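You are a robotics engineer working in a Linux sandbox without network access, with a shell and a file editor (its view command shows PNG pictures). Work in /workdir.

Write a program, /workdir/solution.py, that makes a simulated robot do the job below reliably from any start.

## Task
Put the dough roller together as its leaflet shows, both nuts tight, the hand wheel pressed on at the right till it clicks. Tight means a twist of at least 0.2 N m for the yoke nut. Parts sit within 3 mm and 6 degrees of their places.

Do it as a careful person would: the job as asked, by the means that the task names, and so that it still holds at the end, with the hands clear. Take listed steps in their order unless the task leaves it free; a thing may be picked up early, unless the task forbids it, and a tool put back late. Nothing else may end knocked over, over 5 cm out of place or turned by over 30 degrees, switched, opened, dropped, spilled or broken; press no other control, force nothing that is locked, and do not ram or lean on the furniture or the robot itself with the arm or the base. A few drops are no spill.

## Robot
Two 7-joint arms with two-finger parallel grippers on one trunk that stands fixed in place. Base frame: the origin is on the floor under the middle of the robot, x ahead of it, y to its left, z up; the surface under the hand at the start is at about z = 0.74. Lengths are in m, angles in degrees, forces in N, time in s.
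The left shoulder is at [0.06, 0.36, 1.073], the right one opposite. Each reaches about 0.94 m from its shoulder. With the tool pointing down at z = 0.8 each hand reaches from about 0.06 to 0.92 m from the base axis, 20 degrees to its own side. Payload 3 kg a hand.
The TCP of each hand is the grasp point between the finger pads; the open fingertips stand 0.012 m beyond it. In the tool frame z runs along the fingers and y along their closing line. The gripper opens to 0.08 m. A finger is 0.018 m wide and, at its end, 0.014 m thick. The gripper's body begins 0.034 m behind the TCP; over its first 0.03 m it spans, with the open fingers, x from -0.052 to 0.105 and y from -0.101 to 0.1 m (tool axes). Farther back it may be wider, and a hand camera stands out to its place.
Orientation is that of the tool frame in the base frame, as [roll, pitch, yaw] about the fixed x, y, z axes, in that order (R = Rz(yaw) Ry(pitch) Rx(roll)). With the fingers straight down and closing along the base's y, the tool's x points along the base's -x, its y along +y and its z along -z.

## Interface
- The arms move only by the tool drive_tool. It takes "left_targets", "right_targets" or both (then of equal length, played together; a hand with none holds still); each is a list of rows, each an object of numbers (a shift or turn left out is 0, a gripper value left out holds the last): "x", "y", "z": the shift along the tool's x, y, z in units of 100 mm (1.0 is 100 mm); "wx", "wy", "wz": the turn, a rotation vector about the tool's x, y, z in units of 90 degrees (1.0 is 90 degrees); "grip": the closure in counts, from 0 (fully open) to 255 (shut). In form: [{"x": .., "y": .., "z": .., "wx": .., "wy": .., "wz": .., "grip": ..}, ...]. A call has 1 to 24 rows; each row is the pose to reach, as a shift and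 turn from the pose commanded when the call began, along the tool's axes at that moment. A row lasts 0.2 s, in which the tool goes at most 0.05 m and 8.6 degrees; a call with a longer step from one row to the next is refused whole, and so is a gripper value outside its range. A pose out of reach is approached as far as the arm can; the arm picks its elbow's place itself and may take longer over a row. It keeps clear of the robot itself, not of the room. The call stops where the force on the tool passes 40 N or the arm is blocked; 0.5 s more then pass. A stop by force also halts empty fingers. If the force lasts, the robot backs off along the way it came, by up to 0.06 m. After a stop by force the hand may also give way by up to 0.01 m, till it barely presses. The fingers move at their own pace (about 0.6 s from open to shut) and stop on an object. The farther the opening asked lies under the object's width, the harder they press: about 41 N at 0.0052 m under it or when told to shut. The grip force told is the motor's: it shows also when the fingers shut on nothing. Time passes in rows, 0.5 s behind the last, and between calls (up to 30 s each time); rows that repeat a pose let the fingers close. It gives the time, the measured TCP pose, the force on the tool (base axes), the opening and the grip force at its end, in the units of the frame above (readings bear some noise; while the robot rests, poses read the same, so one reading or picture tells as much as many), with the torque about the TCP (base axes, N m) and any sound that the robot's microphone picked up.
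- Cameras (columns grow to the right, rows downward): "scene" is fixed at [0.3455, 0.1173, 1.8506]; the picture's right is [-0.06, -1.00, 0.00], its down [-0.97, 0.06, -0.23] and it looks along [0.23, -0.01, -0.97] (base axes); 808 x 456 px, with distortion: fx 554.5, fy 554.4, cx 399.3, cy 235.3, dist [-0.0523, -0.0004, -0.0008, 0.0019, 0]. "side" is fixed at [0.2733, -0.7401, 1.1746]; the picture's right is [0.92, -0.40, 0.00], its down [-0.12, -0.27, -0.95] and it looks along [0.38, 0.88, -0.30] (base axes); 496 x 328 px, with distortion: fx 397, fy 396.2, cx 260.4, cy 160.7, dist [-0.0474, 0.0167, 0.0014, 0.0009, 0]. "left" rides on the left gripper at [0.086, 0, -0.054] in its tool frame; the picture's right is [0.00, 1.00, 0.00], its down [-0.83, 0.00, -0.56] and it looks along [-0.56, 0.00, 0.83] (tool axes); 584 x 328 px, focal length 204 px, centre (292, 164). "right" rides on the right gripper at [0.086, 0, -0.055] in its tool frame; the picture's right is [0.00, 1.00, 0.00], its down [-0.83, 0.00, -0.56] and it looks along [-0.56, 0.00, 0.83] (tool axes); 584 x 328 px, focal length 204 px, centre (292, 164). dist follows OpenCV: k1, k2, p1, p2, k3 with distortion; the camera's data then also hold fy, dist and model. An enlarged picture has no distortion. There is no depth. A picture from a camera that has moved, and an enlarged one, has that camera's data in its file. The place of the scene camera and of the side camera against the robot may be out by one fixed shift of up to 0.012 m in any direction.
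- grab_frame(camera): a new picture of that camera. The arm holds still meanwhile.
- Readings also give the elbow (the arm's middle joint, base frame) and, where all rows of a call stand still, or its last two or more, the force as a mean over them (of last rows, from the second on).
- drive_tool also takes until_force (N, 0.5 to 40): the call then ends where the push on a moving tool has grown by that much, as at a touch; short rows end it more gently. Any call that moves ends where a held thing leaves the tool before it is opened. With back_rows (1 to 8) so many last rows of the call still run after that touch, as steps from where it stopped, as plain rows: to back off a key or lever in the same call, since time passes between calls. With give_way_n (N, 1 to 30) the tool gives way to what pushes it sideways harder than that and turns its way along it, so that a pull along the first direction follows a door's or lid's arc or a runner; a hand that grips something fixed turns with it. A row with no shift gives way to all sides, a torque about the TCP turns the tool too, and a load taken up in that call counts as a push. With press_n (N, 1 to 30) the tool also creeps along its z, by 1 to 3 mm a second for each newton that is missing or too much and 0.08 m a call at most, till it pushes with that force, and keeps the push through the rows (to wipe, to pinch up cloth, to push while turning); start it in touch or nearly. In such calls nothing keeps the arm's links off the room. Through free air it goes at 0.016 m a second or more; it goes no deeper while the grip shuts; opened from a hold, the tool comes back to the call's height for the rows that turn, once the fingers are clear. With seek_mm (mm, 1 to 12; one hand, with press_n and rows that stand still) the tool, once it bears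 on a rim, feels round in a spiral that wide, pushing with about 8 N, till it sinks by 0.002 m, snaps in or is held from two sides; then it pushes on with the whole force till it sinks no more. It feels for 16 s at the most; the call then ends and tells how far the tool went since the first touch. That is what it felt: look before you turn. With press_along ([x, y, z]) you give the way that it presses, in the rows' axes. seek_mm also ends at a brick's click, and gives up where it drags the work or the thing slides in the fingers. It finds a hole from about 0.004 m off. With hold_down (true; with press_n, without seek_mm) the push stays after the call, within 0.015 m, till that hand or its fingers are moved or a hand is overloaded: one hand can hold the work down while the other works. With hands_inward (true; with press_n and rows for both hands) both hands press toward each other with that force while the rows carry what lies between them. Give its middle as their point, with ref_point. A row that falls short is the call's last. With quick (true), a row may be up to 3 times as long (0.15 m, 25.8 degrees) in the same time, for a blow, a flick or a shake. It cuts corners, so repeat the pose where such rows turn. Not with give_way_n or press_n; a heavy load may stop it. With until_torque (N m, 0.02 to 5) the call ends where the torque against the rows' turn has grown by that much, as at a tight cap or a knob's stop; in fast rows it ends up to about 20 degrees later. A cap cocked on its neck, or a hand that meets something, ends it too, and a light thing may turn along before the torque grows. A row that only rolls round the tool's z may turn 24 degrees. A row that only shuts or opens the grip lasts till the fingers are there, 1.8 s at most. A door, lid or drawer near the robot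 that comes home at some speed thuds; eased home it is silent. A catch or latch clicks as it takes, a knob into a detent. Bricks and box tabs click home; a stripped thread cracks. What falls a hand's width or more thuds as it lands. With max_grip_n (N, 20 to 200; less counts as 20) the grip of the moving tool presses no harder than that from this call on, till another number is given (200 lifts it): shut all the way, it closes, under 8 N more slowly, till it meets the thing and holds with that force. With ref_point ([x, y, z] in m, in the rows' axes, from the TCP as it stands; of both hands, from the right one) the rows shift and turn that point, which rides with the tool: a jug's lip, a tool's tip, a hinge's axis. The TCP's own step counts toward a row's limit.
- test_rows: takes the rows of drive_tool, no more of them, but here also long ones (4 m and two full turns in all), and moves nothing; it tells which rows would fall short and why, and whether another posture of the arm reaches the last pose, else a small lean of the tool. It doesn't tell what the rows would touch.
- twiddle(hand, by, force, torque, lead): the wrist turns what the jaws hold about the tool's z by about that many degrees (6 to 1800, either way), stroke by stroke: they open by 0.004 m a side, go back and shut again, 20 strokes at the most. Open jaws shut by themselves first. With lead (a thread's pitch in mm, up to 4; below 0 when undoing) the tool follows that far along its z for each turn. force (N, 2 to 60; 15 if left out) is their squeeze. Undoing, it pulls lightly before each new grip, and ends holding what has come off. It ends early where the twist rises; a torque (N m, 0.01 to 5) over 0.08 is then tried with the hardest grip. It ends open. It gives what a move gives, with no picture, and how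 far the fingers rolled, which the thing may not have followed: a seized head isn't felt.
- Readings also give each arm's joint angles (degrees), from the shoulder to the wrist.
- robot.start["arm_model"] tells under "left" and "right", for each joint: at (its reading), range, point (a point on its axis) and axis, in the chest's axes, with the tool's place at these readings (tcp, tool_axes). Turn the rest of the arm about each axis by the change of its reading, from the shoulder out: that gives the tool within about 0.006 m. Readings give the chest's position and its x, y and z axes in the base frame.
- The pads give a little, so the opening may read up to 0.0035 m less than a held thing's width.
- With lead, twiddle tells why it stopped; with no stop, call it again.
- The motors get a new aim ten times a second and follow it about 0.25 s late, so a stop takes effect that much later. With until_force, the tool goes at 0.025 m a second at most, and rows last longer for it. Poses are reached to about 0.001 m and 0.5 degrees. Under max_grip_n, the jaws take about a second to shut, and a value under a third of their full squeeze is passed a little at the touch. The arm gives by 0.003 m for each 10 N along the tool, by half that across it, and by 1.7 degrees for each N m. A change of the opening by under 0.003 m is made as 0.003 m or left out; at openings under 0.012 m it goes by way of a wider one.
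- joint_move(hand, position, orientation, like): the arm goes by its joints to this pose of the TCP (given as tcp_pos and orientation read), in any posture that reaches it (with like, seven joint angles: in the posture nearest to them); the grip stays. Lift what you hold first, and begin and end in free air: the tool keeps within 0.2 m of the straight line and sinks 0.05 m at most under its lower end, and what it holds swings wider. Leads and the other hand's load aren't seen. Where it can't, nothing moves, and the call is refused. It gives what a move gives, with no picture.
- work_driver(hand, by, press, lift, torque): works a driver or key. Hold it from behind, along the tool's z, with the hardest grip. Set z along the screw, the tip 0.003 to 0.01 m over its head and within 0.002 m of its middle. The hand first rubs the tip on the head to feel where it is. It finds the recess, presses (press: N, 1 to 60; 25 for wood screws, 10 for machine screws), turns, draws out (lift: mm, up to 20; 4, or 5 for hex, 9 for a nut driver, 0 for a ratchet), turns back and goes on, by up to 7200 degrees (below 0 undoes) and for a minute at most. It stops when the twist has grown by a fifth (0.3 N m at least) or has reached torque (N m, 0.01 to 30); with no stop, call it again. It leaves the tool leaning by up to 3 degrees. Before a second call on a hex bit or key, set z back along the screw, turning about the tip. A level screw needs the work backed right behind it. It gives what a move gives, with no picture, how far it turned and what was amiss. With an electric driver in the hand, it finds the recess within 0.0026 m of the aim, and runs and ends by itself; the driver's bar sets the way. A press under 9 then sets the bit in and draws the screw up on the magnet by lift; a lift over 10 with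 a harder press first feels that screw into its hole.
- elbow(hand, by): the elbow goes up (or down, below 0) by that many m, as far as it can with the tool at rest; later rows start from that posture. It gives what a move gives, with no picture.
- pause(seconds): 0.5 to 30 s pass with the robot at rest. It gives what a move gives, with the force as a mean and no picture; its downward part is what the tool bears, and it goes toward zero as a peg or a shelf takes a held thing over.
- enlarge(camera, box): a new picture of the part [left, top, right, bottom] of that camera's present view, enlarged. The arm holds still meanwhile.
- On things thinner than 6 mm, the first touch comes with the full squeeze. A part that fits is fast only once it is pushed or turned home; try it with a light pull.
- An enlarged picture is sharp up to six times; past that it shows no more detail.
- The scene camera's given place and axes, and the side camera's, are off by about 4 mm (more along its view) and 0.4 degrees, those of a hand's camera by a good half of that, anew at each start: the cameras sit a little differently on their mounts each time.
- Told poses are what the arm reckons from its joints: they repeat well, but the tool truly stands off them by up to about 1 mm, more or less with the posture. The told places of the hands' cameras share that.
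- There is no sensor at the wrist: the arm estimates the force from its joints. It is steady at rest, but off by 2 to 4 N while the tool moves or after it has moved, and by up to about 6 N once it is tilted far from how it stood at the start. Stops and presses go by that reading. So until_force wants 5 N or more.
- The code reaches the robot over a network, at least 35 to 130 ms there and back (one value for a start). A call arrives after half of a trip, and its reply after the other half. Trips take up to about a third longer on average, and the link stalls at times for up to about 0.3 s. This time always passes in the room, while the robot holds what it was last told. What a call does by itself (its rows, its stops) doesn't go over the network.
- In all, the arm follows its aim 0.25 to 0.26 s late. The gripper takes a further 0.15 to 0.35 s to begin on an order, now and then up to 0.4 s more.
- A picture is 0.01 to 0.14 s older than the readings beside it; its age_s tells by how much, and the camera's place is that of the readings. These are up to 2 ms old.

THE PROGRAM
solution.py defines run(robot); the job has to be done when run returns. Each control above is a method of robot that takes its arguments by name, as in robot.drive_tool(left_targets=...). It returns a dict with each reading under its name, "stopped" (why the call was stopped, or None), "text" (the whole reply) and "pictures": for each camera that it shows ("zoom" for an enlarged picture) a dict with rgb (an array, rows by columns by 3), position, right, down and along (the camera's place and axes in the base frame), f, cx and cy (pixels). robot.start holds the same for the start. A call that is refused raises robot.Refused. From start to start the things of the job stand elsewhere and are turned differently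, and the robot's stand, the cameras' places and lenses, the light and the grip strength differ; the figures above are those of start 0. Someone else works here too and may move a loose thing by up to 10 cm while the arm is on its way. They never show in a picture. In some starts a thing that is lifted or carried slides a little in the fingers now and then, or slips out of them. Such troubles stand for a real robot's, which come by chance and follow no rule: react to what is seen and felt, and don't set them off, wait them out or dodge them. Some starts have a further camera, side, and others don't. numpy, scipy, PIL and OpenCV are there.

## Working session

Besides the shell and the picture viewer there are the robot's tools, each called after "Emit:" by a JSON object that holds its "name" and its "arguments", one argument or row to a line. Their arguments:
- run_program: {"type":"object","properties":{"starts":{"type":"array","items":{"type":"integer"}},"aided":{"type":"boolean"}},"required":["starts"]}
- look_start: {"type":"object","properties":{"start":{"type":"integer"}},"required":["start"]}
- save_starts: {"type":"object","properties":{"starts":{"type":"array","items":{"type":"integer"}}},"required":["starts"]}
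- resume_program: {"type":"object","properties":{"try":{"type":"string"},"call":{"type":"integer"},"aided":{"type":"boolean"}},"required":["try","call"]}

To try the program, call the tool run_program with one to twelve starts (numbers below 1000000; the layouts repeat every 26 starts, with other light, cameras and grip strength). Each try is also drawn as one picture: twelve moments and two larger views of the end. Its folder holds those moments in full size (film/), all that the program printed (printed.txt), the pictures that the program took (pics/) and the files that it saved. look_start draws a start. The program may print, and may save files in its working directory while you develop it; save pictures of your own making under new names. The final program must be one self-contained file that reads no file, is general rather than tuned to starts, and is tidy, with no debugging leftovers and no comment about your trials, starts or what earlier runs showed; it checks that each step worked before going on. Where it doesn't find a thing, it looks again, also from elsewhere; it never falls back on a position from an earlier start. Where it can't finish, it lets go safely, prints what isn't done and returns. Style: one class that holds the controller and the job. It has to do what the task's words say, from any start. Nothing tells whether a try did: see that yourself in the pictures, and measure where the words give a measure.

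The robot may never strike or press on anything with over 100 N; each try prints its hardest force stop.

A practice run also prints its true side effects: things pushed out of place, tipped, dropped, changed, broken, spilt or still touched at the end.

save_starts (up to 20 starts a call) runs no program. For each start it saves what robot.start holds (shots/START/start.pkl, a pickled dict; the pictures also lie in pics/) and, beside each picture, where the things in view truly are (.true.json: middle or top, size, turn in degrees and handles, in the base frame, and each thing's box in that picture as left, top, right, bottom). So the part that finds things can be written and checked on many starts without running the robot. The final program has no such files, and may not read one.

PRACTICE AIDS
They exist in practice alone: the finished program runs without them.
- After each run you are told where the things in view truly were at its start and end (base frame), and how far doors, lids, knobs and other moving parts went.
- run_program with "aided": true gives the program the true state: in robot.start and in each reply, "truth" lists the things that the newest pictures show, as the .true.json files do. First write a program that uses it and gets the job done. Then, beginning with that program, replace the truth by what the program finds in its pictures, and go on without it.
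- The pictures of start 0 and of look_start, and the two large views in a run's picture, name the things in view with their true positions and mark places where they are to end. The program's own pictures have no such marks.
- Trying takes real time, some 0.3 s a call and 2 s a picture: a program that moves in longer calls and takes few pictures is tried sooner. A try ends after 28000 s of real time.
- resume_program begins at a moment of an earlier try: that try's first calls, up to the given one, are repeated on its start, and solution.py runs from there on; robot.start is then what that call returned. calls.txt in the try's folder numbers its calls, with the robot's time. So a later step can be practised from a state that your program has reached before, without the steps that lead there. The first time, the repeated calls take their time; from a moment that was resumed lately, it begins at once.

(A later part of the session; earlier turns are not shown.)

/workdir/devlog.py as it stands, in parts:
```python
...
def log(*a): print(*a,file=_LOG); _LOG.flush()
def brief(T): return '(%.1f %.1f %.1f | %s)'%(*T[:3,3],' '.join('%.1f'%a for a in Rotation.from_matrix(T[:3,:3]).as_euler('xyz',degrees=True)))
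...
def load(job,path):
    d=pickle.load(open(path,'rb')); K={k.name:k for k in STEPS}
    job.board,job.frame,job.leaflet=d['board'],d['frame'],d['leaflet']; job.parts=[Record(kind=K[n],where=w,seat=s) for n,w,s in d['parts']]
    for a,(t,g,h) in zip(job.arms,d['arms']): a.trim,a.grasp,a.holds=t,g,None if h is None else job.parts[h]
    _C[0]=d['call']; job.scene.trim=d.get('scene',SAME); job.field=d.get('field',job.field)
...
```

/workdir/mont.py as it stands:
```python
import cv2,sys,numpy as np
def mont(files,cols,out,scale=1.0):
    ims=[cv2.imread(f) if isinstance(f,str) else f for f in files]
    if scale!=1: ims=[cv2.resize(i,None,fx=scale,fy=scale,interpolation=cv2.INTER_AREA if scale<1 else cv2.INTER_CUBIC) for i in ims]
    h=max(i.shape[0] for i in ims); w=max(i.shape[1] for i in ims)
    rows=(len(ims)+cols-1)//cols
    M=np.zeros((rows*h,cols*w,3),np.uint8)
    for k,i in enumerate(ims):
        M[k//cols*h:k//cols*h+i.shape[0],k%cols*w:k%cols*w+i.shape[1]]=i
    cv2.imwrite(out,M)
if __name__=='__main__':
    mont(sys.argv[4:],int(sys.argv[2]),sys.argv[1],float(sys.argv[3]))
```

Emit:
{"name": "run_program", "arguments": {
  "starts": [83,67,64,65,66,78,79,82,84,87,88,77]
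}}

```text
start 83: the program ran to its end; ended at 1071 s after 699 calls; force stops 0; side effects: none; picture: runs/058_start83/film.png
truly, at the start (base frame, m): roller frame middle [0.475, 0.42, 0.818], turned -90.0 degrees; drive roller middle [0.565, 0.686, 0.772], turned 0.0 degrees; pressure roller middle [0.495, 0.695, 0.772], turned 0.0 degrees; bronze bearing middle [0.587, 0.535, 0.763], turned 109.0 degrees; blue spacer middle [0.282, 0.516, 0.77], turned -55.0 degrees; roller yoke middle [0.336, 0.452, 0.758], turned 164.0 degrees; dough chute middle [0.343, 0.661, 0.759], turned 99.0 degrees; bronze bearing middle [0.439, 0.69, 0.763], turned -88.0 degrees; blue spacer middle [0.351, 0.333, 0.77], turned 152.0 degrees; roller yoke middle [0.378, 0.05, 0.758], turned -142.0 degrees; dough chute middle [0.327, 0.171, 0.759], turned -102.0 degrees; yoke nut middle [0.44, 0.281, 0.759], turned -11.0 degrees; yoke nut middle [0.458, 0.188, 0.759], turned 59.0 degrees; hand wheel middle [0.546, 0.074, 0.792], turned 180.0 degrees; roast peanut dish middle [0.752, 0.241, 1.389], turned -90.0 degrees; dough roller board middle [0.445, 0.42, 0.755], turned -90.0 degrees
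truly, at the end (base frame, m): roller frame middle [0.474, 0.42, 0.818], turned -90.0 degrees; drive roller middle [0.475, 0.413, 0.818], turned 1.0 degrees; pressure roller middle [0.475, 0.421, 0.855], turned -180.0 degrees; bronze bearing middle [0.475, 0.345, 0.808], turned 91.0 degrees; blue spacer middle [0.475, 0.346, 0.837], turned -89.0 degrees; roller yoke middle [0.475, 0.346, 0.869], turned 90.0 degrees; dough chute middle [0.522, 0.421, 0.837], turned 91.0 degrees; bronze bearing middle [0.474, 0.496, 0.808], turned -89.0 degrees; blue spacer middle [0.474, 0.496, 0.837], turned -89.0 degrees; roller yoke middle [0.474, 0.495, 0.869], turned -90.0 degrees; dough chute middle [0.426, 0.42, 0.837], turned -90.0 degrees; yoke nut middle [0.494, 0.346, 0.882], turned -68.0 degrees; yoke nut middle [0.493, 0.496, 0.882], turned 73.0 degrees; hand wheel middle [0.476, 0.311, 0.818], turned 1.0 degrees; dough roller board middle [0.445, 0.42, 0.755], turned -90.0 degrees
The dough roller is put together.
calls 699 sim 1070 real 2224 cpu 133 locate#441 review#470 travel#592 insert#592 fell_in#592 review#609

start 67: the program ran to its end; ended at 962 s after 595 calls; force stops 0; side effects: none; picture: runs/058_start67/film.png
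truly, at the start (base frame, m): roller frame middle [0.6, -0.004, 0.818], turned -38.0 degrees; drive roller middle [0.885, 0.085, 0.772], turned -45.0 degrees; pressure roller middle [0.842, 0.141, 0.772], turned -45.0 degrees; bronze bearing middle [0.749, 0.119, 0.763], turned -139.0 degrees; blue spacer middle [0.594, 0.191, 0.77], turned -163.0 degrees; roller yoke middle [0.431, -0.014, 0.758], turned -117.0 degrees; dough chute middle [0.745, 0.262, 0.759], turned 28.0 degrees; bronze bearing middle [0.658, 0.119, 0.763], turned -163.0 degrees; blue spacer middle [0.525, 0.122, 0.77], turned 140.0 degrees; roller yoke middle [0.387, -0.086, 0.758], turned -103.0 degrees; dough chute middle [0.327, -0.13, 0.759], turned 138.0 degrees; yoke nut middle [0.523, -0.11, 0.759], turned 66.0 degrees; yoke nut middle [0.428, -0.187, 0.759], turned -135.0 degrees; hand wheel middle [0.438, -0.334, 0.792], turned 135.0 degrees; dough roller board middle [0.612, -0.018, 0.755], turned -135.0 degrees; dough roller leaflet middle [0.844, -0.206, 0.873], turned -131.0 degrees
truly, at the end (base frame, m): roller frame middle [0.599, 0.001, 0.818], turned -38.0 degrees; drive roller middle [0.605, -0.004, 0.818], turned 53.0 degrees; pressure roller middle [0.6, 0.001, 0.855], turned 53.0 degrees; bronze bearing middle [0.539, 0.047, 0.808], turned 142.0 degrees; blue spacer middle [0.539, 0.046, 0.837], turned 142.0 degrees; roller yoke middle [0.659, -0.045, 0.869], turned -38.0 degrees; dough chute middle [0.57, -0.037, 0.837], turned -38.0 degrees; bronze bearing middle [0.659, -0.045, 0.808], turned -37.0 degrees; blue spacer middle [0.659, -0.045, 0.837], turned 142.0 degrees; roller yoke middle [0.54, 0.046, 0.869], turned -38.0 degrees; dough chute middle [0.629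, 0.038, 0.837], turned -38.0 degrees; yoke nut middle [0.552, 0.062, 0.882], turned 14.0 degrees; yoke nut middle [0.671, -0.03, 0.882], turned 164.0 degrees; hand wheel middle [0.686, -0.066, 0.818], turned 53.0 degrees
The dough roller is put together.
calls 595 sim 962 real 2009 cpu 105

start 64: the program ran to its end; ended at 959 s after 589 calls; force stops 0; side effects: none; picture: runs/058_start64/film.png
truly, at the start (base frame, m): roller frame middle [0.525, 0.42, 0.818], turned -90.0 degrees; drive roller middle [0.615, 0.686, 0.772], turned 0.0 degrees; pressure roller middle [0.545, 0.695, 0.772], turned 0.0 degrees; bronze bearing middle [0.675, 0.677, 0.759], turned 53.0 degrees; blue spacer middle [0.467, 0.76, 0.77], turned -70.0 degrees; roller yoke middle [0.339, 0.154, 0.758], turned 85.0 degrees; dough chute middle [0.378, 0.587, 0.759], turned -79.0 degrees; bronze bearing middle [0.404, 0.695, 0.763], turned 20.0 degrees; blue spacer middle [0.696, 0.728, 0.757], turned 92.0 degrees; roller yoke middle [0.512, 0.082, 0.758], turned 147.0 degrees; dough chute middle [0.371, 0.401, 0.759], turned -46.0 degrees; yoke nut middle [0.525, 0.243, 0.759], turned 104.0 degrees; yoke nut middle [0.518, 0.188, 0.759], turned 85.0 degrees; hand wheel middle [0.596, 0.074, 0.792], turned 180.0 degrees; dough roller board middle [0.495, 0.42, 0.755], turned -90.0 degrees; green pea dish middle [0.802, 0.147, 1.389], turned -90.0 degrees
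truly, at the end (base frame, m): roller frame middle [0.526, 0.421, 0.818], turned -90.0 degrees; drive roller middle [0.526, 0.413, 0.818], turned 0.0 degrees; pressure roller middle [0.525, 0.421, 0.855], turned 0.0 degrees; bronze bearing middle [0.525, 0.346, 0.808], turned 90.0 degrees; blue spacer middle [0.526, 0.496, 0.837], turned -90.0 degrees; roller yoke middle [0.527, 0.496, 0.869], turned 90.0 degrees; dough chute middle [0.574, 0.421, 0.837], turned -90.0 degrees; bronze bearing middle [0.526, 0.496, 0.808], turned -90.0 degrees; blue spacer middle [0.525, 0.346, 0.837], turned -90.0 degrees; roller yoke middle [0.526, 0.346, 0.869], turned -90.0 degrees; dough chute middle [0.478, 0.421, 0.837], turned -90.0 degrees; yoke nut middle [0.545, 0.346, 0.882], turned 1.0 degrees; yoke nut middle [0.546, 0.496, 0.882], turned 177.0 degrees; hand wheel middle [0.526, 0.311, 0.818], turned 0.0 degrees
The dough roller is put together.
calls 589 sim 959 real 1962 cpu 98

start 65: the program ran to its end; ended at 1649 s after 1126 calls; force stops 0; side effects: sheeter gap0 on the floor; picture: runs/058_start65/film.png
truly, at the start (base frame, m): roller frame middle [0.463, 0.396, 0.818], turned -60.0 degrees; drive roller middle [0.565, 0.636, 0.772], turned 0.0 degrees; pressure roller middle [0.495, 0.645, 0.772], turned 0.0 degrees; bronze bearing middle [0.371, 0.707, 0.763], turned 95.0 degrees; blue spacer middle [0.312, 0.359, 0.77], turned -49.0 degrees; roller yoke middle [0.59, 0.173, 0.758], turned 7.0 degrees; dough chute middle [0.3, 0.609, 0.759], turned 59.0 degrees; bronze bearing middle [0.287, 0.435, 0.763], turned 65.0 degrees; blue spacer middle [0.434, 0.738, 0.77], turned -133.0 degrees; roller yoke middle [0.376, 0.021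, 0.758], turned -121.0 degrees; dough chute middle [0.332, 0.2, 0.759], turned -142.0 degrees; yoke nut middle [0.449, 0.155, 0.759], turned 176.0 degrees; yoke nut middle [0.392, 0.091, 0.759], turned 61.0 degrees; hand wheel middle [0.546, 0.024, 0.792], turned 180.0 degrees; dough roller board middle [0.445, 0.37, 0.755], turned -90.0 degrees; dough roller leaflet middle [0.733, 0.457, 0.873], turned -91.0 degrees
truly, at the end (base frame, m): roller frame middle [0.463, 0.396, 0.818], turned -60.0 degrees; drive roller middle [0.468, 0.388, 0.818], turned 30.0 degrees; pressure roller middle [0.495, 0.645, 0.772], turned 0.0 degrees; bronze bearing middle [0.426, 0.461, 0.808], turned 120.0 degrees; blue spacer middle [0.049, 0.26, 0.012], turned -164.0 degrees; roller yoke middle [0.59, 0.173, 0.758], turned 7.0 degrees; dough chute middle [0.3, 0.609, 0.759], turned 59.0 degrees; bronze bearing middle [0.501, 0.331, 0.808], turned 119.0 degrees; blue spacer middle [0.501, 0.331, 0.837], turned 120.0 degrees; roller yoke middle [0.376, 0.021, 0.758], turned -121.0 degrees; dough chute middle [0.332, 0.2, 0.759], turned -142.0 degrees; yoke nut middle [0.449, 0.155, 0.759], turned 176.0 degrees; yoke nut middle [0.392, 0.091, 0.759], turned 61.0 degrees; hand wheel middle [0.546, 0.024, 0.792], turned 180.0 degrees; dough roller board middle [0.445, 0.37, 0.755], turned -90.0 degrees
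Stopped: a spacer could not be fitted. Not fitted: 1 x spacer, 1 x pressure roller, 2 x yoke, 2 x nut, 2 x chute, 1 x hand wheel.
calls 1126 sim 1649 real 2633 cpu 989 travel#82 insert#82 fell_in#82 review#109 travel#232 insert#232 confirm#261 fell_in#261 review#475 plan#475 review#692 plan#692 review#909 plan#909 review#1124 plan#1124

start 66: the program ran to its end; ended at 1142 s after 698 calls; force stops 0; side effects: none; picture: runs/058_start66/film.png
truly, at the start (base frame, m): roller frame middle [0.389, 0.381, 0.818], turned 154.0 degrees; drive roller middle [0.565, 0.636, 0.772], turned 0.0 degrees; pressure roller middle [0.495, 0.645, 0.772], turned 1.0 degrees; bronze bearing middle [0.37, 0.734, 0.763], turned -67.0 degrees; blue spacer middle [0.442, 0.796, 0.752], turned -13.0 degrees; roller yoke middle [0.427, 0.048, 0.758], turned -104.0 degrees; dough chute middle [0.307, 0.603, 0.759], turned -104.0 degrees; bronze bearing middle [0.572, 0.487, 0.763], turned -41.0 degrees; blue spacer middle [0.55, 0.304, 0.77], turned 136.0 degrees; roller yoke middle [0.508, 0.112, 0.758], turned 148.0 degrees; dough chute middle [0.502, 0.205, 0.759], turned 162.0 degrees; yoke nut middle [0.4, 0.225, 0.759], turned -69.0 degrees; yoke nut middle [0.407, 0.141, 0.759], turned 113.0 degrees; hand wheel middle [0.546, 0.024, 0.792], turned 180.0 degrees; dough roller board middle [0.445, 0.37, 0.755], turned -90.0 degrees; peanut roll dish middle [0.752, 0.003, 1.389], turned -90.0 degrees
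truly, at the end (base frame, m): roller frame middle [0.389, 0.381, 0.818], turned 154.0 degrees; drive roller middle [0.382, 0.384, 0.818], turned -116.0 degrees; pressure roller middle [0.39, 0.381, 0.855], turned -116.0 degrees; bronze bearing middle [0.457, 0.348, 0.808], turned -26.0 degrees; blue spacer middle [0.322, 0.414, 0.837], turned 154.0 degrees; roller yoke middle [0.322, 0.413, 0.869], turned 155.0 degrees; dough chute middle [0.368, 0.338, 0.837], turned 154.0 degrees; bronze bearing middle [0.321, 0.413, 0.808], turned -26.0 degrees; blue spacer middle [0.457, 0.348, 0.837], turned 154.0 degrees; roller yoke middle [0.457, 0.348, 0.869], turned 154.0 degrees; dough chute middle [0.411, 0.424, 0.837], turned 154.0 degrees; yoke nut middle [0.313, 0.396, 0.882], turned -8.0 degrees; yoke nut middle [0.448, 0.331, 0.882], turned 29.0 degrees; hand wheel middle [0.29, 0.428, 0.818], turned -116.0 degrees; dough roller board middle [0.445, 0.37, 0.755], turned -90.0 degrees
The dough roller is put together.
calls 698 sim 1142 real 2120 cpu 116 take#262 locate#273 review#284

start 78: the program ran to its end; ended at 1324 s after 934 calls; force stops 0; side effects: none; picture: runs/058_start78/film.png
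truly, at the start (base frame, m): roller frame middle [0.687, 0.064, 0.818], turned 141.0 degrees; drive roller middle [0.765, 0.336, 0.772], turned 0.0 degrees; pressure roller middle [0.695, 0.345, 0.772], turned 0.0 degrees; bronze bearing middle [0.844, 0.387, 0.752], turned -153.0 degrees; blue spacer middle [0.503, 0.071, 0.77], turned 132.0 degrees; roller yoke middle [0.768, -0.199, 0.758], turned -80.0 degrees; dough chute middle [0.533, 0.428, 0.759], turned 118.0 degrees; bronze bearing middle [0.669, 0.213, 0.763], turned -171.0 degrees; blue spacer middle [0.527, 0.15, 0.77], turned -107.0 degrees; roller yoke middle [0.514, -0.054, 0.758], turned 123.0 degrees; dough chute middle [0.537, -0.184, 0.759], turned -40.0 degrees; yoke nut middle [0.658, -0.085, 0.759], turned -29.0 degrees; yoke nut middle [0.636, -0.209, 0.759], turned -163.0 degrees; hand wheel middle [0.746, -0.276, 0.792], turned 180.0 degrees; dough roller board middle [0.645, 0.07, 0.755], turned -90.0 degrees
truly, at the end (base frame, m): roller frame middle [0.687, 0.064, 0.818], turned 141.0 degrees; drive roller middle [0.681, 0.068, 0.819], turned 51.0 degrees; pressure roller middle [0.686, 0.064, 0.855], turned 51.0 degrees; bronze bearing middle [0.628, 0.111, 0.808], turned 141.0 degrees; blue spacer middle [0.746, 0.016, 0.837], turned -39.0 degrees; roller yoke middle [0.745, 0.016, 0.869], turned -39.0 degrees; dough chute middle [0.656, 0.027, 0.837], turned -39.0 degrees; bronze bearing middle [0.746, 0.016, 0.808], turned 141.0 degrees; blue spacer middle [0.628, 0.111, 0.837], turned -39.0 degrees; roller yoke middle [0.628, 0.111, 0.869], turned 141.0 degrees; dough chute middle [0.717, 0.101, 0.837], turned -40.0 degrees; yoke nut middle [0.616, 0.096, 0.882], turned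 73.0 degrees; yoke nut middle [0.733, 0.002, 0.882], turned -135.0 degrees; hand wheel middle [0.601, 0.132, 0.819], turned -129.0 degrees
The dough roller is put together.
calls 934 sim 1324 real 2307 cpu 178 travel#81 insert#81 confirm#106 fell_in#106 review#132 locate#268 review#317 travel#628 insert#628 confirm#650 fell_in#650 review#669 take#823 review#837 take#847 locate#853 review#862

start 79: the program ran to its end; ended at 1045 s after 631 calls; force stops 0; side effects: none; picture: runs/058_start79/film.png
truly, at the start (base frame, m): roller frame middle [0.668, -0.004, 0.818], turned -135.0 degrees; drive roller middle [0.92, 0.121, 0.772], turned -45.0 degrees; pressure roller middle [0.877, 0.177, 0.772], turned -45.0 degrees; bronze bearing middle [0.622, 0.132, 0.763], turned -134.0 degrees; blue spacer middle [0.859, 0.255, 0.77], turned 19.0 degrees; roller yoke middle [0.482, -0.221, 0.758], turned 38.0 degrees; dough chute middle [0.779, 0.295, 0.759], turned -124.0 degrees; bronze bearing middle [0.656, 0.191, 0.763], turned 172.0 degrees; blue spacer middle [0.486, 0.033, 0.77], turned -163.0 degrees; roller yoke middle [0.622, -0.134, 0.758], turned -138.0 degrees; dough chute middle [0.367, -0.091, 0.759], turned -139.0 degrees; yoke nut middle [0.523, -0.115, 0.759], turned -129.0 degrees; yoke nut middle [0.463, -0.152, 0.759], turned -135.0 degrees; hand wheel middle [0.473, -0.299, 0.792], turned 135.0 degrees; dough roller leaflet middle [0.823, -0.247, 0.873], turned -132.0 degrees; dough roller board middle [0.647, 0.018, 0.755], turned -135.0 degrees
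truly, at the end (base frame, m): roller frame middle [0.671, -0.004, 0.818], turned -136.0 degrees; drive roller middle [0.666, -0.01, 0.818], turned 134.0 degrees; pressure roller middle [0.671, -0.004, 0.855], turned 134.0 degrees; bronze bearing middle [0.617, -0.056, 0.808], turned -136.0 degrees; blue spacer middle [0.616, -0.056, 0.837], turned 44.0 degrees; roller yoke middle [0.617, -0.056, 0.869], turned 44.0 degrees; dough chute middle [0.638, 0.03, 0.837], turned -136.0 degrees; bronze bearing middle [0.726, 0.048, 0.808], turned -136.0 degrees; blue spacer middle [0.726, 0.048, 0.837], turned -136.0 degrees; roller yoke middle [0.725, 0.047, 0.869], turned -137.0 degrees; dough chute middle [0.704, -0.039, 0.837], turned -136.0 degrees; yoke nut middle [0.63, -0.07, 0.882], turned -83.0 degrees; yoke nut middle [0.739, 0.033, 0.882], turned 72.0 degrees; hand wheel middle [0.592, -0.081, 0.818], turned 134.0 degrees
The dough roller is put together.
calls 631 sim 1045 real 2015 cpu 132

start 82: the program ran to its end; ended at 1356 s after 880 calls; force stops 0; side effects: none; picture: runs/058_start82/film.png
truly, at the start (base frame, m): roller frame middle [0.687, -0.014, 0.818], turned -60.0 degrees; drive roller middle [0.92, 0.121, 0.772], turned -45.0 degrees; pressure roller middle [0.877, 0.177, 0.772], turned -45.0 degrees; bronze bearing middle [0.608, 0.141, 0.763], turned 97.0 degrees; blue spacer middle [0.894, 0.378, 0.752], turned 176.0 degrees; roller yoke middle [0.532, -0.238, 0.758], turned 115.0 degrees; dough chute middle [0.728, 0.261, 0.759], turned -135.0 degrees; bronze bearing middle [0.8, 0.333, 0.763], turned -163.0 degrees; blue spacer middle [0.779, 0.15, 0.77], turned -111.0 degrees; roller yoke middle [0.453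, 0.056, 0.758], turned 108.0 degrees; dough chute middle [0.403, -0.064, 0.759], turned -135.0 degrees; yoke nut middle [0.522, -0.04, 0.759], turned -20.0 degrees; yoke nut middle [0.416, -0.134, 0.759], turned -109.0 degrees; hand wheel middle [0.473, -0.299, 0.792], turned 135.0 degrees; dough roller leaflet middle [0.917, -0.15, 0.873], turned -140.0 degrees; dough roller board middle [0.647, 0.018, 0.755], turned -135.0 degrees
truly, at the end (base frame, m): roller frame middle [0.686, -0.016, 0.818], turned -62.0 degrees; drive roller middle [0.69, -0.023, 0.818], turned -152.0 degrees; pressure roller middle [0.686, -0.016, 0.855], turned -152.0 degrees; bronze bearing middle [0.722, -0.083, 0.808], turned 118.0 degrees; blue spacer middle [0.722, -0.083, 0.837], turned 119.0 degrees; roller yoke middle [0.722, -0.082, 0.869], turned 118.0 degrees; dough chute middle [0.644, -0.039, 0.837], turned 118.0 degrees; bronze bearing middle [0.65, 0.05, 0.808], turned -62.0 degrees; blue spacer middle [0.65, 0.05, 0.837], turned 118.0 degrees; roller yoke middle [0.651, 0.049, 0.869], turned 118.0 degrees; dough chute middle [0.728, 0.006, 0.837], turned -62.0 degrees; yoke nut middle [0.668, 0.059, 0.882], turned -76.0 degrees; yoke nut middle [0.739, -0.073, 0.882], turned 56.0 degrees; hand wheel middle [0.739, -0.113, 0.818], turned 28.0 degrees
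The dough roller is put together.
calls 880 sim 1356 real 2569 cpu 192 take#59 locate#65 locate#70 review#89 take#163 review#187 travel#749 insert#749 fell_in#749 review#765

start 84: the program ran to its end; ended at 1266 s after 779 calls; force stops 0; side effects: none; picture: runs/058_start84/film.png
truly, at the start (base frame, m): roller frame middle [0.413, 0.382, 0.818], turned 5.0 degrees; drive roller middle [0.562, 0.649, 0.772], turned 0.0 degrees; pressure roller middle [0.492, 0.658, 0.772], turned 1.0 degrees; bronze bearing middle [0.633, 0.685, 0.752], turned 10.0 degrees; blue spacer middle [0.326, 0.716, 0.77], turned -93.0 degrees; roller yoke middle [0.558, 0.13, 0.758], turned 22.0 degrees; dough chute middle [0.327, 0.612, 0.759], turned -90.0 degrees; bronze bearing middle [0.346, 0.52, 0.763], turned -123.0 degrees; blue spacer middle [0.277, 0.441, 0.77], turned 4.0 degrees; roller yoke middle [0.33, 0.237, 0.758], turned 25.0 degrees; dough chute middle [0.378, 0.041, 0.759], turned -49.0 degrees; yoke nut middle [0.441, 0.241, 0.759], turned 138.0 degrees; yoke nut middle [0.446, 0.174, 0.759], turned -110.0 degrees; hand wheel middle [0.545, 0.037, 0.792], turned -180.0 degrees; peanut roll dish middle [0.752, 0.003, 1.389], turned -90.0 degrees; green pea dish middle [0.752, 0.097, 1.389], turned -90.0 degrees
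truly, at the end (base frame, m): roller frame middle [0.41, 0.383, 0.818], turned 4.0 degrees; drive roller middle [0.417, 0.384, 0.819], turned 95.0 degrees; pressure roller middle [0.41, 0.384, 0.855], turned -86.0 degrees; bronze bearing middle [0.334, 0.377, 0.808], turned 4.0 degrees; blue spacer middle [0.485, 0.389, 0.837], turned -175.0 degrees; roller yoke middle [0.335, 0.377, 0.869], turned 4.0 degrees; dough chute middle [0.414, 0.336, 0.837], turned -176.0 degrees; bronze bearing middle [0.485, 0.389, 0.808], turned 5.0 degrees; blue spacer middle [0.334, 0.377, 0.837], turned -176.0 degrees; roller yoke middle [0.485, 0.389, 0.869], turned -176.0 degrees; dough chute middle [0.407, 0.431, 0.837], turned 4.0 degrees; yoke nut middle [0.334, 0.397, 0.882], turned -171.0 degrees; yoke nut middle [0.483, 0.408, 0.882], turned -162.0 degrees; hand wheel middle [0.519, 0.392, 0.819], turned 95.0 degrees; dough roller board middle [0.443, 0.383, 0.755], turned -90.0 degrees
The dough roller is put together.
calls 779 sim 1266 real 2364 cpu 131 locate#146 review#176

start 87: the program ran to its end; ended at 1216 s after 790 calls; force stops 0; side effects: none; picture: runs/058_start87/film.png
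truly, at the start (base frame, m): roller frame middle [0.668, -0.004, 0.818], turned -135.0 degrees; drive roller middle [0.92, 0.121, 0.772], turned -45.0 degrees; pressure roller middle [0.877, 0.177, 0.772], turned -45.0 degrees; bronze bearing middle [0.851, 0.384, 0.752], turned -43.0 degrees; blue spacer middle [0.595, 0.187, 0.77], turned 128.0 degrees; roller yoke middle [0.428, -0.23, 0.758], turned 145.0 degrees; dough chute middle [0.764, 0.316, 0.759], turned -121.0 degrees; bronze bearing middle [0.726, 0.203, 0.763], turned 134.0 degrees; blue spacer middle [0.747, 0.097, 0.77], turned 60.0 degrees; roller yoke middle [0.482, 0.052, 0.758], turned 114.0 degrees; dough chute middle [0.349, -0.178, 0.759], turned -174.0 degrees; yoke nut middle [0.541, -0.062, 0.759], turned -69.0 degrees; yoke nut middle [0.453, -0.131, 0.759], turned -7.0 degrees; hand wheel middle [0.473, -0.299, 0.792], turned 135.0 degrees; dough roller board middle [0.647, 0.018, 0.755], turned -135.0 degrees; new year tray board middle [0.924, -0.292, 1.366], turned -135.0 degrees
truly, at the end (base frame, m): roller frame middle [0.669, -0.004, 0.818], turned -135.0 degrees; drive roller middle [0.664, -0.009, 0.818], turned 135.0 degrees; pressure roller middle [0.669, -0.004, 0.855], turned -45.0 degrees; bronze bearing middle [0.616, -0.057, 0.808], turned -135.0 degrees; blue spacer middle [0.723, 0.05, 0.837], turned -135.0 degrees; roller yoke middle [0.722, 0.049, 0.869], turned -135.0 degrees; dough chute middle [0.635, 0.031, 0.837], turned -135.0 degrees; bronze bearing middle [0.723, 0.05, 0.808], turned -135.0 degrees; blue spacer middle [0.616, -0.057, 0.837], turned 45.0 degrees; roller yoke middle [0.617, -0.057, 0.869], turned 45.0 degrees; dough chute middle [0.703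, -0.038, 0.837], turned 45.0 degrees; yoke nut middle [0.736, 0.036, 0.882], turned -178.0 degrees; yoke nut middle [0.629, -0.07, 0.882], turned -134.0 degrees; hand wheel middle [0.592, -0.082, 0.818], turned 135.0 degrees
The dough roller is put together.
calls 790 sim 1216 real 2315 cpu 143 take#185 review#210 press#756

start 88: the program ran to its end; ended at 1078 s after 666 calls; force stops 0; side effects: none; picture: runs/058_start88/film.png
truly, at the start (base frame, m): roller frame middle [0.668, -0.004, 0.818], turned -135.0 degrees; drive roller middle [0.92, 0.121, 0.772], turned -45.0 degrees; pressure roller middle [0.877, 0.177, 0.772], turned -45.0 degrees; bronze bearing middle [0.655, 0.201, 0.763], turned -126.0 degrees; blue spacer middle [0.857, 0.33, 0.77], turned -91.0 degrees; roller yoke middle [0.611, -0.202, 0.758], turned -134.0 degrees; dough chute middle [0.554, 0.088, 0.759], turned -123.0 degrees; bronze bearing middle [0.786, 0.078, 0.763], turned 166.0 degrees; blue spacer middle [0.638, 0.15, 0.77], turned 148.0 degrees; roller yoke middle [0.526, -0.219, 0.758], turned 144.0 degrees; dough chute middle [0.371, -0.095, 0.759], turned 78.0 degrees; yoke nut middle [0.504, -0.067, 0.759], turned 162.0 degrees; yoke nut middle [0.453, -0.182, 0.759], turned 87.0 degrees; hand wheel middle [0.473, -0.299, 0.792], turned 135.0 degrees; green pea dish middle [0.671, -0.393, 1.389], turned -135.0 degrees; roast peanut dish middle [0.737, -0.326, 1.389], turned -135.0 degrees
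truly, at the end (base frame, m): roller frame middle [0.667, -0.003, 0.818], turned -136.0 degrees; drive roller middle [0.661, -0.008, 0.818], turned 134.0 degrees; pressure roller middle [0.667, -0.003, 0.855], turned -46.0 degrees; bronze bearing middle [0.613, -0.055, 0.808], turned -135.0 degrees; blue spacer middle [0.721, 0.05, 0.837], turned -136.0 degrees; roller yoke middle [0.613, -0.054, 0.869], turned -136.0 degrees; dough chute middle [0.699, -0.038, 0.837], turned 44.0 degrees; bronze bearing middle [0.721, 0.05, 0.808], turned -136.0 degrees; blue spacer middle [0.613, -0.055, 0.837], turned 44.0 degrees; roller yoke middle [0.72, 0.049, 0.869], turned -136.0 degrees; dough chute middle [0.633, 0.031, 0.837], turned -136.0 degrees; yoke nut middle [0.626, -0.069, 0.882], turned 33.0 degrees; yoke nut middle [0.734, 0.036, 0.882], turned 142.0 degrees; hand wheel middle [0.588, -0.08, 0.818], turned 134.0 degrees; green pea dish middle [0.671, -0.393, 1.389], turned -135.0 degrees
The dough roller is put together.
calls 666 sim 1078 real 2096 cpu 112

start 77: the program ran to its end; ended at 1071 s after 650 calls; force stops 0; side effects: none; picture: runs/058_start77/film.png
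truly, at the start (base frame, m): roller frame middle [0.393, 0.397, 0.818], turned -12.0 degrees; drive roller middle [0.565, 0.636, 0.772], turned 0.0 degrees; pressure roller middle [0.495, 0.645, 0.772], turned 0.0 degrees; bronze bearing middle [0.446, 0.714, 0.763], turned -79.0 degrees; blue spacer middle [0.546, 0.38, 0.77], turned -70.0 degrees; roller yoke middle [0.567, 0.448, 0.758], turned 41.0 degrees; dough chute middle [0.313, 0.632, 0.759], turned -113.0 degrees; bronze bearing middle [0.364, 0.738, 0.763], turned -120.0 degrees; blue spacer middle [0.372, 0.272, 0.77], turned -173.0 degrees; roller yoke middle [0.515, 0.223, 0.758], turned 180.0 degrees; dough chute middle [0.338, 0.179, 0.759], turned 85.0 degrees; yoke nut middle [0.464, 0.157, 0.759], turned -56.0 degrees; yoke nut middle [0.395, 0.088, 0.759], turned -93.0 degrees; hand wheel middle [0.546, 0.024, 0.792], turned 180.0 degrees; dough roller board middle [0.445, 0.37, 0.755], turned -90.0 degrees; roast peanut dish middle [0.752, 0.191, 1.389], turned -90.0 degrees
truly, at the end (base frame, m): roller frame middle [0.392, 0.398, 0.818], turned -11.0 degrees; drive roller middle [0.4, 0.397, 0.819], turned 79.0 degrees; pressure roller middle [0.392, 0.399, 0.855], turned -101.0 degrees; bronze bearing middle [0.466, 0.384, 0.808], turned 169.0 degrees; blue spacer middle [0.466, 0.384, 0.837], turned -11.0 degrees; roller yoke middle [0.319, 0.412, 0.869], turned -11.0 degrees; dough chute middle [0.383, 0.351, 0.837], turned 169.0 degrees; bronze bearing middle [0.318, 0.413, 0.808], turned 169.0 degrees; blue spacer middle [0.318, 0.413, 0.837], turned -11.0 degrees; roller yoke middle [0.465, 0.384, 0.869], turned 169.0 degrees; dough chute middle [0.402, 0.445, 0.837], turned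 169.0 degrees; yoke nut middle [0.469, 0.403, 0.882], turned -30.0 degrees; yoke nut middle [0.322, 0.432, 0.882], turned -89.0 degrees; hand wheel middle [0.5, 0.378, 0.819], turned 79.0 degrees; dough roller board middle [0.445, 0.37, 0.755], turned -90.0 degrees
The dough roller is put together.
calls 650 sim 1071 real 2106 cpu 96
```

```bash
cd /workdir; grep -n "" runs/058_start65/log.txt | sed -n '/plan #2[0-3]/,/review #26/p' | cut -c1-260 | head -70; sed -n 220,236p runs/058_start65/calls.txt
```

```text
247:> plan #216 t249 [<spacer (311.9 359.1 770.6 | 0.0 0.0 130.9)>]
248:< plan <move spacer left cost 2.0 lift 1.7 w 24/40 grasp (-0.0 -3.4 17.6 | 180.0 -22.5 90.0) to S(-75.0 0.0 85.0 | 0.0 0.0 180.0)> cpu 0.2
249:   . 220  (501.1 331.6 925.4 | 179.7 -0.5 30.5) F [-0.4, -0.5, -1.1] T [0.07, 0.0, 0.03] w 39.7 
250:> locate #225 t262 left <spacer (311.9 359.1 770.6 | 0.0 0.0 130.9)>
251:   fit105 p226 spacer 0.67/67 (312.0 358.7 770.8 | 0.1 -0.0 131.4) d [-0.43  0.22  0.22  0.09 -0.02  0.44] n4
252:   fit106 p226 spacer 0.67/68 (312.0 358.6 771.0 | 0.1 -0.0 131.3) d [-0.    0.07  0.17  0.05 -0.02 -0.02] n1
253:   rec107 p226 spacer 0.67/68 (312.0 358.6 771.0 | 0.1 -0.0 131.3)
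254:> take #226 t262
255:   . 228 9 (314.2 361.0 788.6 | 179.9 -22.5 -138.7) F [-1.0, 0.1, 1.4] T [-0.03, -0.2, 0.36] w 39.7 
256:   feel left 0.4 [ 0.29  0.32 -0.02] wrist err [0. 0. 0.] [1. 0. 0.] bend 29 str 251 Q left [-1.4, 4.6, -1.5, 167.2, 29.1, 29.4, 10.4]
257:   . 229  (314.2 361.0 788.6 | 179.8 -22.5 -138.6) F [-1.1, 0.3, 1.4] T [-0.04, -0.2, 0.35] w 23.8 
258:   . 230 16 (314.3 360.9 818.4 | 179.8 -22.5 -138.6) F [-0.7, -1.7, -2.6] T [0.05, -0.02, -0.13] w 23.8 
259:   feel left 0.2 [-0.14 -0.04  0.2 ] wrist err [0. 1. 0.] [0. 1. 0.] bend 35 str 242 Q left [-2.1, -3.3, -2.5, 168.7, 23.0, 35.2, 15.6]
260:> insert #230 t269
261:    ! 232 drive_tool left stopped in row 6 (left hand): the held thing left the tool; the commanded pose is now the measured one 
262: < travel FAILED cpu 0.1 left (429.6 462.1 928.0 | -179.9 -22.3 -149.9)
263:< insert FAILED cpu 0.1
264:> fell_in #232 t271
265:   ! 233 drive_tool left  heard: thud, thud
266: > confirm #233 t272
267:  > check_seat #233 t272
268:     fit108 p234 frame 0.68/150 (463.1 395.5 752.4 | 0.2 -0.1 -59.9) d [-0.76 -1.69  0.25 -0.07  0.04 -0.06] n1
269:     fit109 p234 frame 0.68/151 (463.1 395.5 752.4 | 0.2 -0.1 -59.9) d [-0.76 -1.71  0.27 -0.08  0.04 -0.06] n1
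270:     fit110 p234 spacer 0.35/16 (425.7 459.3 840.3 | 0.8 0.1 119.8) d [-1.17  0.1   3.03  1.01  0.03 -0.27] n18
271:   > find_frame #234 t272
272:      fit111 p239 frame 0.59/402 (462.9 396.1 752.4 | 0.2 -0.1 -59.8) d [-0.57  0.07  0.    0.    0.    0.09] n1
273:      fit112 p239 frame 0.57/355 (462.8 396.0 752.4 | -0.2 0.1 120.2) d [ 0.58 -0.05  0.   -0.   -0.    0.09] n1
274:     fit113 p246 frame 0.59/252 (463.9 395.5 751.7 | 0.1 -0.1 -59.9) d [ 1.03  0.6  -0.7  -0.09 -0.07 -0.11] n1
275:     fit114 p246 frame 0.59/252 (463.9 395.4 751.7 | 0.1 -0.1 -59.9) d [ 1.07  0.61 -0.73 -0.09 -0.07 -0.12] n1
276:     fit115 p246 spacer 0.14/-16 (426.6 459.8 836.6 | 0.5 -0.1 116.5) d [-0.77 -0.06  0.03  0.53 -0.2  -3.55] n18
277:     fit116 p253 frame 0.64/237 (464.7 395.9 752.1 | 0.1 -0.1 -59.9) d [0.02 0.89 0.41 0.03 0.08 0.08] n1
278:     fit117 p253 frame 0.64/237 (464.7 395.9 752.1 | 0.1 -0.1 -59.9) d [0.02 0.9  0.41 0.04 0.08 0.08] n1
279:     fit118 p253 spacer 0.16/-14 (427.1 461.2 836.5 | 0.1 -0.1 119.3) d [ 0.22 -0.45 -0.51  0.21 -0.17 -0.83] n18
280:     fit119 p261 frame 0.70/183 (463.4 395.2 751.9 | 0.1 -0.1 -59.8) d [-0.04 -1.47 -0.17 -0.02 -0.03  0.05] n1
281:     fit120 p261 frame 0.70/183 (463.4 395.1 752.0 | 0.1 -0.1 -59.8) d [-0.   -1.52 -0.09 -0.03 -0.02  0.05] n1
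282:     fit121 p261 spacer 0.03/-24 (427.4 458.8 836.6 | -0.8 -0.1 118.7) d [-2.03 -1.02 -0.24 -0.7  -0.18 -1.52] n18
283: < confirm FAILED cpu 3.6
284:< fell_in FAILED cpu 3.6
285:> review #261 t310
220 252.4 s drive_tool
221 254.8 s drive_tool
222 257.0 s drive_tool
223 258.2 s joint_move
224 260.4 s drive_tool
225 261.6 s drive_tool
226 261.7 s enlarge
227 263.3 s drive_tool
228 265.9 s drive_tool
229 267.1 s drive_tool
230 269.1 s drive_tool
231 269.3 s test_rows
232 271.0 s drive_tool
233 272.4 s drive_tool
234 272.5 s enlarge
235 275.4 s drive_tool
236 277.6 s drive_tool
```

View /workdir/runs/058_start65/film.png

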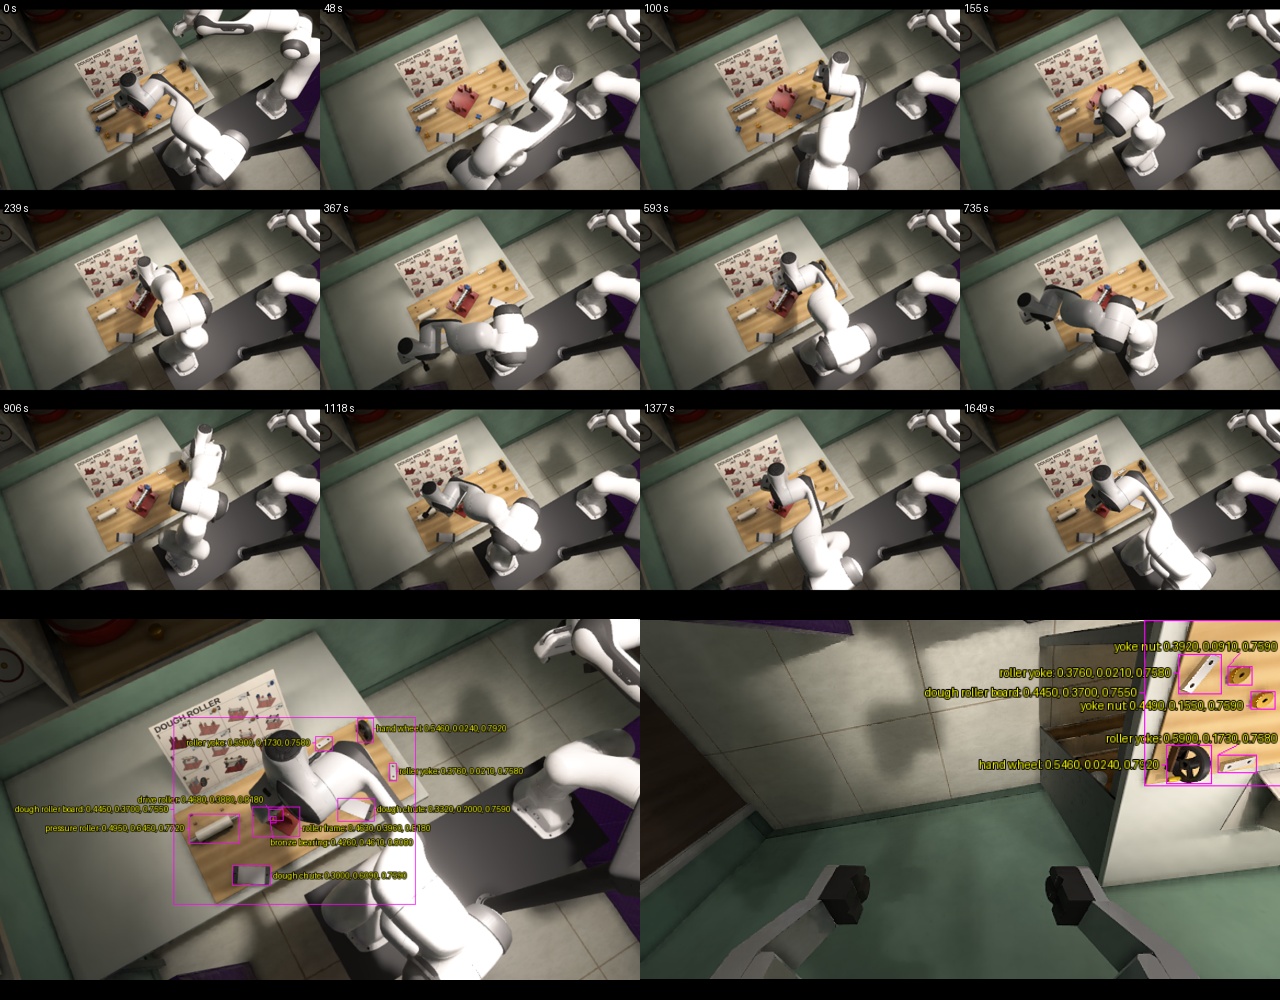

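```bash
cd /workdir; export OMP_NUM_THREADS=1; cat > t41.py <<'E'
from off import *
import re
for run in sorted(glob.glob('runs/058_*')):
    L=open(run+'/log.txt').read().split('\n')
    for i,l in enumerate(L):
        if 'held thing left' in l:
            n=int(l.split()[1]); print(run,l.strip()[:70])
            for m in L[max(0,i-30):i][::-1]:
                if '< plan' in m: print('   ',m[:170]); break
            for m in L[i-4:i]:
                if m.strip().startswith('.'): print('   ',m[:120])
            for m in L[i+1:i+60]:
                if 'heard' in m or '< travel' in m: print('   ',m[:150])
                if '> review' in m: break
            ps=sorted(f for f in glob.glob(run+'/p0*.pkl') if int(f[-8:-4])>n)
            h=pickle.load(open(ps[0],'rb'))['hand']; print('    next pic',ps[0][-8:-4],h and brief(h[1]))
E
python3 t41.py
```

```text
runs/058_start65 ! 82 drive_tool left stopped in row 7 (left hand): the held thing left
    < plan <move bearing left cost 4.6 lift 33.8 w 24/40 grasp (-0.0 -1.2 10.9 | 180.0 -7.5 90.0) to S(-75.0 0.0 55.7 | 0.0 0.0 180.0)> cpu 0.4
       . 79  (372.1 706.6 774.2 | 179.9 -7.4 -174.0) F [-2.0, 0.1, -0.2] T [-0.02, -0.4, 0.23] w 23.9 
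       . 80 16 (371.9 706.7 804.1 | 179.9 -7.4 -174.0) F [0.4, -0.9, -1.0] T [0.09, 0.04, -0.07] w 23.9 
     < travel FAILED cpu 0.1 left (426.2 461.5 914.2 | -180.0 -7.5 -149.9)
    next pic 0087 None
runs/058_start65 ! 232 drive_tool left stopped in row 6 (left hand): the held thing lef
    < plan <move spacer left cost 2.0 lift 1.7 w 24/40 grasp (-0.0 -3.4 17.6 | 180.0 -22.5 90.0) to S(-75.0 0.0 85.0 | 0.0 0.0 180.0)> cpu 0.2
       . 229  (314.2 361.0 788.6 | 179.8 -22.5 -138.6) F [-1.1, 0.3, 1.4] T [-0.04, -0.2, 0.35] w 23.8 
       . 230 16 (314.3 360.9 818.4 | 179.8 -22.5 -138.6) F [-0.7, -1.7, -2.6] T [0.05, -0.02, -0.13] w 23.8 
     < travel FAILED cpu 0.1 left (429.6 462.1 928.0 | -179.9 -22.3 -149.9)
       ! 233 drive_tool left  heard: thud, thud
    next pic 0234 (390.9 428.8 992.5 | -179.8 -22.4 -146.1)
runs/058_start78 ! 81 drive_tool left stopped in row 6 (left hand): the held thing left
    < plan <move bearing left cost 4.0 lift 28.9 w 24/40 grasp (0.0 1.2 10.9 | 180.0 7.5 90.0) to S(75.0 0.0 55.7 | 0.0 0.0 180.0)> cpu 0.4
       . 78  (669.5 214.4 773.1 | -179.8 7.5 98.4) F [2.6, -0.2, 0.9] T [-0.03, 0.08, 0.04] w 23.7 
       . 79 16 (669.0 214.6 803.4 | -179.8 7.5 98.4) F [1.3, -0.3, -0.7] T [0.07, 0.15, -0.09] w 23.7 
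     < travel FAILED cpu 0.1 left (629.3 112.9 913.2 | 180.0 7.5 50.8)
    next pic 0083 (651.1 170.5 959.8 | 179.9 7.7 77.4)
runs/058_start78 ! 628 drive_tool right stopped in row 7 (right hand): the held thing l
    < plan <move nut right cost 0.3 lift 0.0 w 28/44 grasp (0.0 0.0 8.0 | 180.0 0.0 140.0) to S(-75.0 19.2 129.6 | 0.0 0.0 40.0)> cpu 0.3
       . 624  (636.5 -209.0 767.4 | -179.9 0.2 140.1) F [-2.6, 0.1, 1.3] T [-0.07, -0.16, 0.09] w 26.7 
       . 625 16 (636.4 -209.2 797.5 | -179.9 0.2 140.1) F [-2.2, -1.8, 1.0] T [0.2, -0.07, 0.04] w 26.7 
     < travel FAILED cpu 0.1 right (732.7 0.1 906.9 | 179.9 0.1 -39.5)
    next pic 0630 (688.4 -95.2 928.0 | -179.8 0.0 -121.8)
runs/058_start78 ! 823 drive_tool left stopped in row 5 (left hand): the held thing lef
    < plan <move chute left cost 0.5 lift 0.0 w 14/30 grasp (52.0 -17.5 10.9 | 180.0 -8.0 90.0) to S(0.0 48.0 84.7 | 0.0 0.0 180.0)> cpu 0.4
       . 821 9 (522.9 483.0 769.8 | -179.9 -8.0 -151.6) F [0.8, -0.2, 1.6] T [0.0, -0.09, -0.12] w 30.4 
       . 822  (522.8 483.0 769.7 | -179.9 -8.0 -151.6) F [0.6, -0.1, 1.8] T [0.02, -0.1, -0.12] w 13.3 
    next pic 0826 None
runs/058_start82 ! 59 drive_tool left stopped in row 6 (left hand): the held thing left
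    < plan <move bearing left cost 4.2 lift 31.4 w 24/40 grasp (0.0 0.0 11.0 | 180.0 0.0 90.0) to S(-75.0 0.0 55.7 | 0.0 0.0 0.0)> cpu 0.4
       . 57 9 (801.3 333.2 773.3 | 180.0 -0.3 106.4) F [-0.3, 1.3, -0.7] T [-0.09, -0.07, 0.16] w 40.1 
       . 58  (801.5 333.0 773.4 | 179.7 0.1 106.4) F [1.4, -0.1, -1.1] T [0.02, 0.02, 0.09] w 23.8 
    next pic 0061 None
runs/058_start82 ! 60 drive_tool left stopped in row 1 (left hand): the held thing left
    < plan <move bearing left cost 4.2 lift 31.4 w 24/40 grasp (0.0 0.0 11.0 | 180.0 0.0 90.0) to S(-75.0 0.0 55.7 | 0.0 0.0 0.0)> cpu 0.4
    next pic 0061 None
runs/058_start82 ! 163 drive_tool left stopped in row 6 (left hand): the held thing lef
    < plan <move spacer left cost 1.3 lift 0.0 w 24/40 grasp (0.0 0.0 18.3 | 180.0 0.0 90.0) to (789.8 355.3 769.8 | 0.0 0.0 0.0)> cpu 7.4
       . 161 9 (778.5 151.1 787.5 | -179.8 -0.3 158.6) F [0.4, -0.4, -1.2] T [0.01, -0.01, 0.17] w 39.8 
       . 162  (778.5 151.1 787.7 | -179.8 -0.3 158.6) F [0.3, -0.3, -0.9] T [0.02, -0.04, 0.16] w 23.5 
    next pic 0167 None
runs/058_start82 ! 749 drive_tool left stopped in row 6 (left hand): the held thing lef
    < plan <move chute left cost 0.3 lift 0.0 w 14/30 grasp (52.0 -16.0 9.3 | 180.0 0.0 90.0) to S(0.0 -48.0 84.7 | 0.0 0.0 0.0)> cpu 0.7
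       . 746  (451.8 -38.1 768.2 | 179.7 -0.1 135.0) F [-0.4, -0.3, -1.0] T [-0.12, -0.22, -0.05] w 13.3 
       . 747 16 (451.1 -38.1 797.9 | 179.6 -0.1 135.0) F [0.1, 0.7, -2.0] T [-0.15, -0.1, -0.19] w 13.3 
     < travel FAILED cpu 0.1 left (654.3 -91.2 907.0 | -180.0 -0.1 27.9)
    next pic 0753 None
runs/058_start83 ! 592 drive_tool left stopped in row 6 (left hand): the held thing lef
    < plan <move chute left cost 0.5 lift 0.0 w 14/30 grasp (52.0 -17.5 10.9 | 180.0 -8.0 90.0) to S(0.0 48.0 84.7 | 0.0 0.0 180.0)> cpu 0.9
       . 589  (350.8 716.5 769.8 | -179.9 -8.5 -171.2) F [-0.6, -0.2, 2.8] T [0.3, -0.17, 0.1] w 13.3 
       . 590 16 (350.6 717.1 799.5 | -179.9 -8.5 -171.2) F [-0.3, 1.0, -0.7] T [0.04, -0.12, -0.01] w 13.3 
     < travel FAILED cpu 0.1 left (539.8 473.8 909.2 | -179.8 -7.9 -179.6)
    next pic 0597 None
```

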